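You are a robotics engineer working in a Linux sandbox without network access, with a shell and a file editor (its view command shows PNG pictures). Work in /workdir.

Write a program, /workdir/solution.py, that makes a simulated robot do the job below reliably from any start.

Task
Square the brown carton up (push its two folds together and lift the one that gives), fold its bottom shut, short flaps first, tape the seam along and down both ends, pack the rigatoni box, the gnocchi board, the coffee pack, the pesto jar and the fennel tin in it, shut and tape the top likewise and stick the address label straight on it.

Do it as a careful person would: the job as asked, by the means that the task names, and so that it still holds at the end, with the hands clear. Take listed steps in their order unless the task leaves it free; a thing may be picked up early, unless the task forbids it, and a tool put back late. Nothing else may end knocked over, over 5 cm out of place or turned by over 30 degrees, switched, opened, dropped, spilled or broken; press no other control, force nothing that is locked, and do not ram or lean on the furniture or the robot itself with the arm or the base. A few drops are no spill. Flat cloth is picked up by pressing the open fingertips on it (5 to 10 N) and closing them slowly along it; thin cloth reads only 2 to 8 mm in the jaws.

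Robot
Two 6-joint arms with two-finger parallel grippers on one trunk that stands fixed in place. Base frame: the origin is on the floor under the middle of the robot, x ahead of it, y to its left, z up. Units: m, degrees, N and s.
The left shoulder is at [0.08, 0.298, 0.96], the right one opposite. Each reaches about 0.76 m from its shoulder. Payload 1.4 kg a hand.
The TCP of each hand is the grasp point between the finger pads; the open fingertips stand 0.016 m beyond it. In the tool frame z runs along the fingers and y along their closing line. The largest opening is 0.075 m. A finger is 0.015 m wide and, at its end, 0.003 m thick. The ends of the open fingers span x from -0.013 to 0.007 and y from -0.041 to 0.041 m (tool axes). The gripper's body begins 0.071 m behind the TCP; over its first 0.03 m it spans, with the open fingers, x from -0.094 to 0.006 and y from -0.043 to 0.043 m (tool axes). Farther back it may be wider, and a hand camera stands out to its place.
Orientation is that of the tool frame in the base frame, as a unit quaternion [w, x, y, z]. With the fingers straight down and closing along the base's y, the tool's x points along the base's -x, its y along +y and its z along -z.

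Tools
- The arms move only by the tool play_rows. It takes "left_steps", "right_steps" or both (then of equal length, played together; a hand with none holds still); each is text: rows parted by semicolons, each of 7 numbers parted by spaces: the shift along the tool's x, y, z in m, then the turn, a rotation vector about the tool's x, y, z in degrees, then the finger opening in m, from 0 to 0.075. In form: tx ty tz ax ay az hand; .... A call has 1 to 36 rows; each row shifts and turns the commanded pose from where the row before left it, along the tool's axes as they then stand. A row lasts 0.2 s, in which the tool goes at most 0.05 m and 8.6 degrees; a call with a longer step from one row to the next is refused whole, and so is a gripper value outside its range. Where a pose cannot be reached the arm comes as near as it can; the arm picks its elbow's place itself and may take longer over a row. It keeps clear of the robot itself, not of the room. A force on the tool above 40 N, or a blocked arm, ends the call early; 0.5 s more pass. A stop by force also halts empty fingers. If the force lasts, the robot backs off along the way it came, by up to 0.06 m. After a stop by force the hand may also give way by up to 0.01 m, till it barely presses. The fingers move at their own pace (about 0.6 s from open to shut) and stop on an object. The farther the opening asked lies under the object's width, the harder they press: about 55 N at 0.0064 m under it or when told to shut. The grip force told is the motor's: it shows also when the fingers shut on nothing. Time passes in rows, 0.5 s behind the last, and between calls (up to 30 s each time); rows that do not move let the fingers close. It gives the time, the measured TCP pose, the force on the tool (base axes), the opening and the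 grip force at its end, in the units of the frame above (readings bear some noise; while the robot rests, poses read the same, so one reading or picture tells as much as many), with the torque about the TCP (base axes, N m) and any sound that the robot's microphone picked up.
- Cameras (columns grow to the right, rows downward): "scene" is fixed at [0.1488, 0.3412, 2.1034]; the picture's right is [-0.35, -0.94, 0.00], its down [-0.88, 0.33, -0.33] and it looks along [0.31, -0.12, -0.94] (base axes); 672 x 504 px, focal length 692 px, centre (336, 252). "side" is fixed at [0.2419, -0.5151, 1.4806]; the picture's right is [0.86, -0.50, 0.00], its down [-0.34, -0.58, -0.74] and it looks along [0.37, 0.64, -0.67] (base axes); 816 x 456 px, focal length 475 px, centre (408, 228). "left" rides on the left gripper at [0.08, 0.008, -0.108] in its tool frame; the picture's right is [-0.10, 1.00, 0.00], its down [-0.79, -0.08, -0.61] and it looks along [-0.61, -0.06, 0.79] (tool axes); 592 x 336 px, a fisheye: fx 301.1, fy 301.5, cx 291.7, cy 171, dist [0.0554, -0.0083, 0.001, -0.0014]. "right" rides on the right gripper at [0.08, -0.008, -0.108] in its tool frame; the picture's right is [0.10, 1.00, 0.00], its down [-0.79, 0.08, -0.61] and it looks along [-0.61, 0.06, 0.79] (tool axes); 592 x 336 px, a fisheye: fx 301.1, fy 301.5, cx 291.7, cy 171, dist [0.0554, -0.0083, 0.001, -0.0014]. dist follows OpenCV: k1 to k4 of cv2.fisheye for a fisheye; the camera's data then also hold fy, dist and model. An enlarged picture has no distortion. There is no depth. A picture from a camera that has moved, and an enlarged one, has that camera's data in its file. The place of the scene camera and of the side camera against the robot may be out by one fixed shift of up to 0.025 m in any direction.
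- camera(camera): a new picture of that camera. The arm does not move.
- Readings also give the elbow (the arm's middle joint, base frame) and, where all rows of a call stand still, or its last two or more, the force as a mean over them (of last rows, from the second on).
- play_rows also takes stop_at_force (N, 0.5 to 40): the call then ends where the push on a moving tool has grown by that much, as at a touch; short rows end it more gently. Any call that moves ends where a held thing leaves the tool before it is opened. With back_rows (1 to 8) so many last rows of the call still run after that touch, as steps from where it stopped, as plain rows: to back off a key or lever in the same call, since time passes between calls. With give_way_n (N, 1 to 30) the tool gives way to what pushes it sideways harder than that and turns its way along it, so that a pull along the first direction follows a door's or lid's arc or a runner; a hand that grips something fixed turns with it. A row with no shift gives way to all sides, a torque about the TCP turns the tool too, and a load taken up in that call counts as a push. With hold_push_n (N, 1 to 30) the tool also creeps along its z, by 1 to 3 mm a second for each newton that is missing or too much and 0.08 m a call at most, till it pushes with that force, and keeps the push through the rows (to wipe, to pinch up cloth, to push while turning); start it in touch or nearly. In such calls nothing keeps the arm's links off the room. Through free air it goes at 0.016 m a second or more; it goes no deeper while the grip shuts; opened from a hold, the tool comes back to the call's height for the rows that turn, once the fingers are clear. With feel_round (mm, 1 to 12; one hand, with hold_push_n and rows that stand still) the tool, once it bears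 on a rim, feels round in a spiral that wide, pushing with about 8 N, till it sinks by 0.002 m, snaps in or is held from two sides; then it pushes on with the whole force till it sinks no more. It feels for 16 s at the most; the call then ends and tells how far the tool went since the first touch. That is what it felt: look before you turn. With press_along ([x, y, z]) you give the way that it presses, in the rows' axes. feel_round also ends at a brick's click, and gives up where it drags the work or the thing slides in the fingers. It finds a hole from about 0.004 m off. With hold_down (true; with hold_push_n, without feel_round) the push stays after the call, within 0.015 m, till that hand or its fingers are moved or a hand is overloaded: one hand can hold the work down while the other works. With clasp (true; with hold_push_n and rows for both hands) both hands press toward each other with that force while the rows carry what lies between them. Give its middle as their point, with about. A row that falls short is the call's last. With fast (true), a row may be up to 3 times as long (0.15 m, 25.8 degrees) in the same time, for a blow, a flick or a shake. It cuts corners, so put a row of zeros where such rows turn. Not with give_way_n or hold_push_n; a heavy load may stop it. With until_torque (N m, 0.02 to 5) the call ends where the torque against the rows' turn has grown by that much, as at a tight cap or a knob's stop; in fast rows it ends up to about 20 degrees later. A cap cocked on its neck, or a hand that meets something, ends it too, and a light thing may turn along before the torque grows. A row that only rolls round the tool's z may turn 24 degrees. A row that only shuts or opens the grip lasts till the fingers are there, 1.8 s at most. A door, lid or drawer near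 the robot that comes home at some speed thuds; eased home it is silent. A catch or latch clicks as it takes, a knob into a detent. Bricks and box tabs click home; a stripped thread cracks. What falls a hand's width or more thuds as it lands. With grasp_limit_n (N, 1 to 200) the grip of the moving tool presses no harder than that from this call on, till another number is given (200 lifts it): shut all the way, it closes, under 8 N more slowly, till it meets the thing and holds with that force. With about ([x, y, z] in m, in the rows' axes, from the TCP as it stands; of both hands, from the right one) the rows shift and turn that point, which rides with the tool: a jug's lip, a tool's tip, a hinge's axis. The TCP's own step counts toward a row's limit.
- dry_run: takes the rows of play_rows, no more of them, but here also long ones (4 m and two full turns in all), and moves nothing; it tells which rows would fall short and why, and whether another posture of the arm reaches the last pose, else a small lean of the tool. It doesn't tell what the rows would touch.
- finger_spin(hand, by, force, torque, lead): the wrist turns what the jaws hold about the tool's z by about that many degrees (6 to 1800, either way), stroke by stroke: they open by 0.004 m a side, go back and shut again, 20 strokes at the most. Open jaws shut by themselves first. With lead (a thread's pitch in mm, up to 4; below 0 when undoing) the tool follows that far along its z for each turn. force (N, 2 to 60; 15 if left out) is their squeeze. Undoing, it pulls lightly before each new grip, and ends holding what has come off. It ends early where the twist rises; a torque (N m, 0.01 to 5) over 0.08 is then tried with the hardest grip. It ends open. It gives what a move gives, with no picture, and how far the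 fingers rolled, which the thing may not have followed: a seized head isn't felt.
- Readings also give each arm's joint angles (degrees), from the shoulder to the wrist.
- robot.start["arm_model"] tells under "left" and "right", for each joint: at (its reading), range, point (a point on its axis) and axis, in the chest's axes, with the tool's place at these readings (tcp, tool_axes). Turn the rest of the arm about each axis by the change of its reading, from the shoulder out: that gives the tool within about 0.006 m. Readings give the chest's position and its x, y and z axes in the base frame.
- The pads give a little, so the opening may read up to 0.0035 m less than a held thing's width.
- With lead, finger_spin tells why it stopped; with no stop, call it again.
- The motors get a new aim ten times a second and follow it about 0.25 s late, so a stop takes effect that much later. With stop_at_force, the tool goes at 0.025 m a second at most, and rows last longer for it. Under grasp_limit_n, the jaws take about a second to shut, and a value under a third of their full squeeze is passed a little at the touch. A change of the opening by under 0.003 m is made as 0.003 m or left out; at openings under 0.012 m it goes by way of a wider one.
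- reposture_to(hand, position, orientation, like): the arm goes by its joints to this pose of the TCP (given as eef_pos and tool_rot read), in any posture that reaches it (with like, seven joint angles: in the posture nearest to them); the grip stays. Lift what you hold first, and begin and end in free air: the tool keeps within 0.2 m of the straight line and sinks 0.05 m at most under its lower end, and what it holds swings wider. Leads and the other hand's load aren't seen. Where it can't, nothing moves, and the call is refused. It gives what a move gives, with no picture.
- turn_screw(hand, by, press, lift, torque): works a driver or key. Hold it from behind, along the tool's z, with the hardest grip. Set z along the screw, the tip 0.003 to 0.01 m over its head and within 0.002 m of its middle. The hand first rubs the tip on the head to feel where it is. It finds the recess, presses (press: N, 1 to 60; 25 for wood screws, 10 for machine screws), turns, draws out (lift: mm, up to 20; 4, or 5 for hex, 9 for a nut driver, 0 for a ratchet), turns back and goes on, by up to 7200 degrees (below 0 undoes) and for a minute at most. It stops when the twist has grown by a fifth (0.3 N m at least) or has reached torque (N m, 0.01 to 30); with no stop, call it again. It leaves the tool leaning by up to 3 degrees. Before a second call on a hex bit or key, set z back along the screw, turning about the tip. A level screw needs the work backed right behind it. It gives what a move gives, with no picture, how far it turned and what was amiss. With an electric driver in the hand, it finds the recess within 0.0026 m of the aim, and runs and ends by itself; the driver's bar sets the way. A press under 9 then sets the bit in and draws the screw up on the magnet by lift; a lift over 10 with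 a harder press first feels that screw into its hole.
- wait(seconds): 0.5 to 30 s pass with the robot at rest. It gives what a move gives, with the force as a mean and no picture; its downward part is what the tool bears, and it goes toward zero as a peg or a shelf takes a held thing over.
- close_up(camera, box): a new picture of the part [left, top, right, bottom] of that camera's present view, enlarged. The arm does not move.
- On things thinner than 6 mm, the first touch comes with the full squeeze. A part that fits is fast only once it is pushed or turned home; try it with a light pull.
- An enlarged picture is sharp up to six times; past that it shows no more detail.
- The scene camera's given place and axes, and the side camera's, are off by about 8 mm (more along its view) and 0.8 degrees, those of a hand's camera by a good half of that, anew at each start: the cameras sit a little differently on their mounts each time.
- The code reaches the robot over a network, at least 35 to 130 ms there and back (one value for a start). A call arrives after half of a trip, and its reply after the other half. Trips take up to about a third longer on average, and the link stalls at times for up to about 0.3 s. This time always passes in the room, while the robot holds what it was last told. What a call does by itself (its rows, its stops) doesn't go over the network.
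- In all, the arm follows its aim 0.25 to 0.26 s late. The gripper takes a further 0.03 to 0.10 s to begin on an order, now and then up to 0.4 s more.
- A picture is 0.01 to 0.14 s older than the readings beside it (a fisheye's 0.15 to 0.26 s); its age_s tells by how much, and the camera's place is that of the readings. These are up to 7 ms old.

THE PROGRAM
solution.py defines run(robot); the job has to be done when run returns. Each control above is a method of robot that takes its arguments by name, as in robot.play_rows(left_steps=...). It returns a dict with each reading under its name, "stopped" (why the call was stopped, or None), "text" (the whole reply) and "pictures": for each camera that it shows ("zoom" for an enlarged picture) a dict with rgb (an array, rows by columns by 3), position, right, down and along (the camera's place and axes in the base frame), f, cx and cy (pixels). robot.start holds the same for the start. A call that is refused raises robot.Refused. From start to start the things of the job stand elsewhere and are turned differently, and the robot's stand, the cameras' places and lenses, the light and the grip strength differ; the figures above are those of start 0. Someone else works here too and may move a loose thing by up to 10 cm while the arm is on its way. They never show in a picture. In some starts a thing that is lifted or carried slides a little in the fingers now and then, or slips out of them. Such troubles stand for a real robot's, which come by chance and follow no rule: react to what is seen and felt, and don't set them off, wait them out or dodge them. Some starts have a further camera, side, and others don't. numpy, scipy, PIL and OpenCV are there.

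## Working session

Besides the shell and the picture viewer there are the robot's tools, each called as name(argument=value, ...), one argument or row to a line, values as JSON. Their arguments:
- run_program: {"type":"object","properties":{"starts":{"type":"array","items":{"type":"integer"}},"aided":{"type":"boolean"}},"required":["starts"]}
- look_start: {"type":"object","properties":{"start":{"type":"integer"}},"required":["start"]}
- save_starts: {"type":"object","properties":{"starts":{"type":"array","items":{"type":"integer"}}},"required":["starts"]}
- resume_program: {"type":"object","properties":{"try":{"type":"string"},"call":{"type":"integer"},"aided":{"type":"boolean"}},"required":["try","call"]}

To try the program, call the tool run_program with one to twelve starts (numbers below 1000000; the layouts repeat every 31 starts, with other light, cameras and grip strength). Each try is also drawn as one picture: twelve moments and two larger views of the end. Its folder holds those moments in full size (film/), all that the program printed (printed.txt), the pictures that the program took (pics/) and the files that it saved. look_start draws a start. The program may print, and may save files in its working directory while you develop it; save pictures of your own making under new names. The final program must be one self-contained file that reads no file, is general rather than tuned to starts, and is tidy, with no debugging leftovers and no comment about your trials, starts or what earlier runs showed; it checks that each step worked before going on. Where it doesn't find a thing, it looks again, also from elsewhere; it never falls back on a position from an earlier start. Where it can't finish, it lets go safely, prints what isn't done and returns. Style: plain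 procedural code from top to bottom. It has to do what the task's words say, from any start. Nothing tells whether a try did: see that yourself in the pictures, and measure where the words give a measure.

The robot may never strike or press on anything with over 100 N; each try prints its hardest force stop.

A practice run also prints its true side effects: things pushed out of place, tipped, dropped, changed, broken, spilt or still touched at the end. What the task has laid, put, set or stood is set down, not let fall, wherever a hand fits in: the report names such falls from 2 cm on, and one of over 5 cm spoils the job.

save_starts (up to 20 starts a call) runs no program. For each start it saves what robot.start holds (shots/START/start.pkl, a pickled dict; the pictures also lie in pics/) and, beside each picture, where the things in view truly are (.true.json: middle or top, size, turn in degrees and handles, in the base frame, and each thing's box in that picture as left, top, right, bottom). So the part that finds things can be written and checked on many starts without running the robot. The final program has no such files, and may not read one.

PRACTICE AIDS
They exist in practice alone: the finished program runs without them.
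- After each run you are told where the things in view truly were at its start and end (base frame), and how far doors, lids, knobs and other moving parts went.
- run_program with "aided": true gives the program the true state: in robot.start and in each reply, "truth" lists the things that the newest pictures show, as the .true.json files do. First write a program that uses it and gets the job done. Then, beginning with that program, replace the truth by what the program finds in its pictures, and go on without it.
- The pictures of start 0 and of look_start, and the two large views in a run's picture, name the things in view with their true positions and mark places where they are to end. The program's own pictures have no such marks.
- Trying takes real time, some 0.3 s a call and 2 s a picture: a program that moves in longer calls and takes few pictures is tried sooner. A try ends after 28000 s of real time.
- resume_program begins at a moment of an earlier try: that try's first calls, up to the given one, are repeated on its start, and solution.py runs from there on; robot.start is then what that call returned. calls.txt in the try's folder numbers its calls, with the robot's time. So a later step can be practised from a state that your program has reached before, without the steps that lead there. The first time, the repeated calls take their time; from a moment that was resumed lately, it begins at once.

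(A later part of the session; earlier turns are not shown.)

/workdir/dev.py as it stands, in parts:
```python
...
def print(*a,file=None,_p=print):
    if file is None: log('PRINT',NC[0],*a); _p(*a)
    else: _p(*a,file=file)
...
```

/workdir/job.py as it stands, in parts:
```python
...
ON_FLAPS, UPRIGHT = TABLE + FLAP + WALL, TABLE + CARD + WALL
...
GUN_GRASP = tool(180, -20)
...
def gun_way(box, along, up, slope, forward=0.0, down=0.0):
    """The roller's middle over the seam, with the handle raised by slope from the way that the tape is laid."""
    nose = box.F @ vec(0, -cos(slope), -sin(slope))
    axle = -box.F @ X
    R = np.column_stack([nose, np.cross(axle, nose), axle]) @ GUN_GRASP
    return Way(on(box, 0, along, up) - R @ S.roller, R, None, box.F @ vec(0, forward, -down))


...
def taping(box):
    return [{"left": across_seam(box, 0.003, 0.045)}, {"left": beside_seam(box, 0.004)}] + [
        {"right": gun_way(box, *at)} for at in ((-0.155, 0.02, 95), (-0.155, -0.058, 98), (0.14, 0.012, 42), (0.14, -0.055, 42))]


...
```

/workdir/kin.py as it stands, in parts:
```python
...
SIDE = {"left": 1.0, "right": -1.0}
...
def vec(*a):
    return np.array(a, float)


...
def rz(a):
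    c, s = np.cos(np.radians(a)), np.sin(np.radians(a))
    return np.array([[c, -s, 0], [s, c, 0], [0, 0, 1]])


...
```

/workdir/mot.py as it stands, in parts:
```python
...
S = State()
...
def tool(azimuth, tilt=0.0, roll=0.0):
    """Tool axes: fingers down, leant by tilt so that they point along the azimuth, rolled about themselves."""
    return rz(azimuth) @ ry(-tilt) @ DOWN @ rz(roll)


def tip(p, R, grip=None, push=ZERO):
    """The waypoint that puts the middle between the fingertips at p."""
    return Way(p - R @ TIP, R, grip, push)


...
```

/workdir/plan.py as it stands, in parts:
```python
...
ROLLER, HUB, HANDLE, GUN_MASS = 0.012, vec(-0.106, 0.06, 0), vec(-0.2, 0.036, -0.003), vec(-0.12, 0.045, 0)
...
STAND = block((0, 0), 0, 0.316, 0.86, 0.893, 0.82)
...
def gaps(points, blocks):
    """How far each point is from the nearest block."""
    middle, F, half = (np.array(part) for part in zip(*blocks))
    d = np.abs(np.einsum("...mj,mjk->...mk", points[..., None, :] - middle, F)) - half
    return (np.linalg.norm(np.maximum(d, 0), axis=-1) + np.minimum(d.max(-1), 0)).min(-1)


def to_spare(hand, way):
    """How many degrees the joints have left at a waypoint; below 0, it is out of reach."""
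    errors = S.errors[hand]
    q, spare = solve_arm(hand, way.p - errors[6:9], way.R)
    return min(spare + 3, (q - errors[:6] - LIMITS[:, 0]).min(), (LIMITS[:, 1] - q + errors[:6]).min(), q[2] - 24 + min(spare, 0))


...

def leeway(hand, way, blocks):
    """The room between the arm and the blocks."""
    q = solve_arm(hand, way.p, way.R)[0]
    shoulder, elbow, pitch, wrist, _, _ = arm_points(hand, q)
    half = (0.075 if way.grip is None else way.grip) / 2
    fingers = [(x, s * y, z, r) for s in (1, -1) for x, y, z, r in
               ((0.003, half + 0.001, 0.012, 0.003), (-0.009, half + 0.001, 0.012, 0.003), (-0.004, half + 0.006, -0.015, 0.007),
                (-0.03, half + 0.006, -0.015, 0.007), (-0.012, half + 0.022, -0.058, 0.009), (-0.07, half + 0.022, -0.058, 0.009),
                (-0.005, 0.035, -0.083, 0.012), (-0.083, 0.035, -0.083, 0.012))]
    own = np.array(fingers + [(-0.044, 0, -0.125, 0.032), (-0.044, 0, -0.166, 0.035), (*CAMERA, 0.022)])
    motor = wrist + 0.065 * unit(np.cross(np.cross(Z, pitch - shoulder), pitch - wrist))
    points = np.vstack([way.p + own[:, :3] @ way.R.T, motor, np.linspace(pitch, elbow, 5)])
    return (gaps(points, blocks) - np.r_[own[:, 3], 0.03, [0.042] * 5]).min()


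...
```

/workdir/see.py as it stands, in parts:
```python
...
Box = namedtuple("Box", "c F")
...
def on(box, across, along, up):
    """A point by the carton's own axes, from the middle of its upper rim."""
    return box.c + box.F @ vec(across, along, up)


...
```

View /workdir/v/m.png

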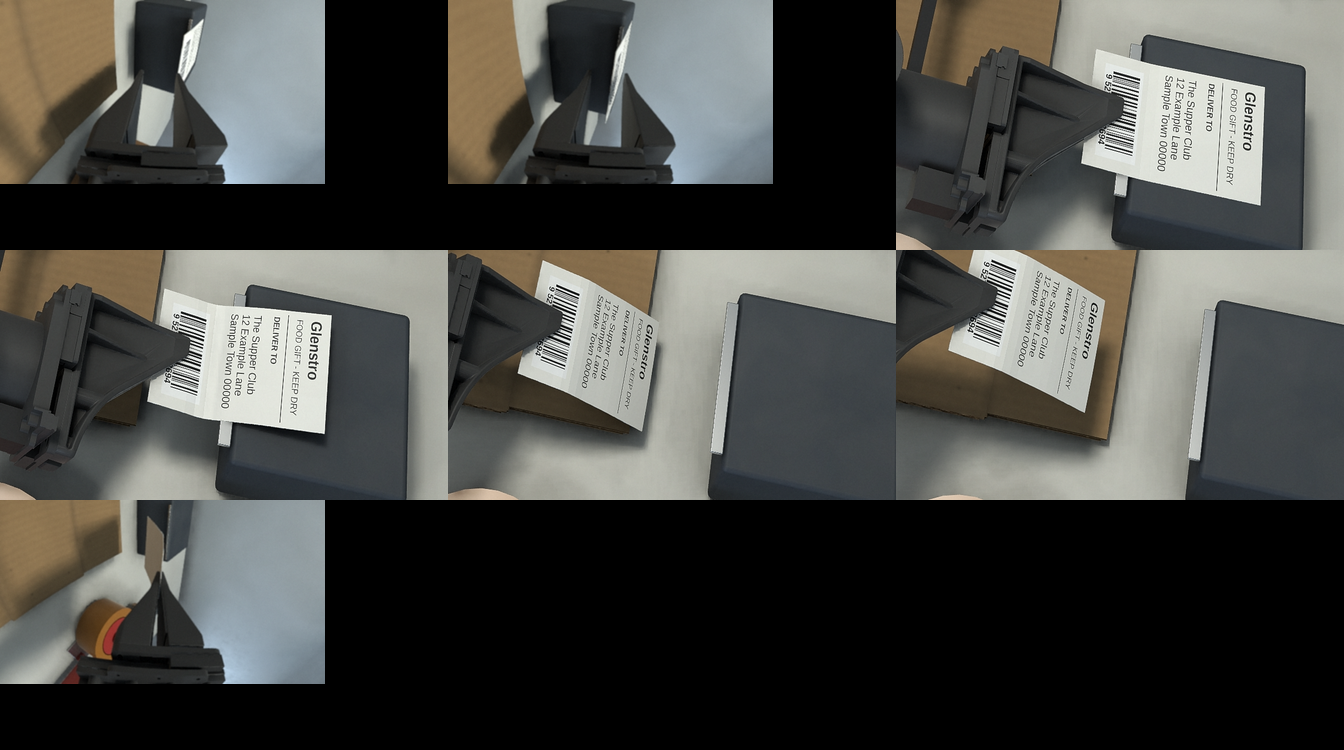

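```bash
cd /workdir; export OMP_NUM_THREADS=1 OPENBLAS_NUM_THREADS=1; python3 - <<'E'
s=open('plan.py').read()
s=s.replace('''def leeway(hand, way, blocks):
    """The room between the arm and the blocks."""
''','''def arm_balls(hand, way):
    """The arm from its elbow on, as middles and radii."""
''').replace('''    return (gaps(points, blocks) - np.r_[own[:, 3], 0.03, [0.042] * 5]).min()
''','''    return points, np.r_[own[:, 3], 0.03, [0.042] * 5]


def leeway(hand, way, blocks):
    """The room between the arm and the blocks."""
    points, radii = arm_balls(hand, way)
    return (gaps(points, blocks) - radii).min()


def apart(pair):
    """The room between the two arms."""
    (a, ra), (b, rb) = (arm_balls(h, pair[h]) for h in SIDE)
    return (np.linalg.norm(a[:, None] - b, axis=2) - ra[:, None] - rb).min()
''')
open('plan.py','w').write(s)
E
cat > t.py <<'E'
exec(''.join(open(f).read() for f in open('parts.txt').read().split()))
S.errors={h:np.zeros(15) for h in SIDE}; S.roller=-GUN_GRASP.T@HANDLE
for z in (ON_FLAPS,UPRIGHT):
 for c,h in (((0.398,-0.135),36),((0.42,-0.12),42),((0.42,-0.12),48),((0.42,-0.12),54),((0.42,-0.12),60),((0.42,-0.17),48),((0.46,-0.12),48),((0.46,-0.12),56),((0.46,-0.06),56)):
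    box=Box(vec(*c,z),rz(h)); s=''
    for az,t in ((-95,65),(-80,65),(-110,65)):
        L=tip(on(box,0.064,0,0.004),tool(az,t),0)
        s+=' | %d:'%to_spare('left',L)+' '.join('%.0f'%(1000*apart({'left':L,'right':gun_way(box,*at)._replace(grip=0.022)})) for at in ((0.108,0.014,43),(0.14,0.012,42),(0.134,-0.05,42),(0.14,-0.06,68),(0.22,-0.05,42)))
    print(z>0.9,c,h,s,'|',[round(to_spare(k,w)) for p in taping(box) for k,w in p.items()],[round(1000*leeway('right',gun_way(box,*at),[STAND])) for at in ((0.134,-0.055,42),(0.22,-0.05,42))])
E
python3 t.py
```

```text
True (0.398, -0.135) 36  | 34:45 36 56 69 37 | 47:28 25 47 48 37 | 24:48 36 57 76 37 | [64, 34, 40, 38, 26, 26] [102, 107]
True (0.42, -0.12) 42  | 31:60 54 75 84 58 | 45:47 40 64 64 55 | 13:62 50 63 84 47 | [64, 32, 38, 36, 33, 33] [103, 107]
True (0.42, -0.12) 48  | 31:84 81 104 102 96 | 44:70 66 87 82 92 | 19:87 77 94 104 81 | [63, 32, 29, 33, 36, 36] [102, 107]
True (0.42, -0.12) 54  | 31:108 108 128 120 129 | 44:94 93 110 100 123 | 23:112 106 122 126 116 | [61, 32, 10, 29, 40, 39] [102, 107]
True (0.42, -0.12) 60  | 31:132 134 151 128 162 | 44:117 120 133 113 152 | 23:137 136 149 144 150 | [59, 32, -26, 20, 44, 32] [102, 107]
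True (0.42, -0.17) 48  | 35:97 94 111 109 110 | 49:81 81 94 87 103 | 5:105 102 105 115 92 | [59, 35, 18, 28, 37, 37] [102, 107]
True (0.46, -0.12) 48  | 30:76 68 88 97 70 | 42:65 57 79 79 72 | -32:87 84 71 95 63 | [62, 30, -1, 33, 43, 43] [111, 107]
True (0.46, -0.12) 56  | 30:109 106 124 121 118 | 42:97 93 112 103 118 | -24:119 117 107 120 110 | [60, 30, -40, 2, 49, 36] [109, 107]
True (0.46, -0.06) 56  | 26:91 82 106 109 97 | 37:81 74 100 94 97 | -19:100 95 82 99 99 | [64, 27, -30, 16, 48, 48] [109, 107]
False (0.398, -0.135) 36  | 34:56 51 79 78 86 | 47:31 33 62 48 81 | 24:62 56 74 86 82 | [62, 34, 40, 38, 26, 26] [19, 24]
False (0.42, -0.12) 42  | 31:69 68 95 91 100 | 45:49 51 77 64 97 | 24:73 65 86 99 93 | [63, 32, 38, 36, 33, 33] [22, 24]
False (0.42, -0.12) 48  | 31:92 93 124 108 132 | 44:72 76 98 82 126 | 23:96 95 119 120 124 | [63, 32, 34, 33, 36, 35] [20, 24]
False (0.42, -0.12) 54  | 31:115 119 147 122 166 | 44:96 101 120 100 149 | 23:120 122 150 138 155 | [65, 32, 31, 29, 36, 27] [19, 24]
False (0.42, -0.12) 60  | 31:138 144 169 128 194 | 44:118 127 142 113 174 | 23:144 149 174 145 186 | [68, 32, 28, 26, 29, 18] [19, 24]
False (0.42, -0.17) 48  | 35:103 101 129 114 140 | 49:82 85 102 87 127 | 25:110 105 129 126 125 | [75, 35, 29, 28, 34, 24] [20, 24]
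False (0.46, -0.12) 48  | 30:82 82 108 102 105 | 42:67 65 92 80 108 | -12:81 69 78 94 70 | [71, 30, 35, 33, 43, 36] [40, 24]
False (0.46, -0.12) 56  | 30:114 117 142 124 154 | 42:98 100 121 103 145 | 6:114 107 124 127 123 | [72, 30, 19, 29, 33, 24] [35, 24]
False (0.46, -0.06) 56  | 26:102 102 133 120 140 | 37:87 87 116 98 139 | 12:90 83 106 112 118 | [59, 27, 27, 34, 45, 37] [35, 24]
```

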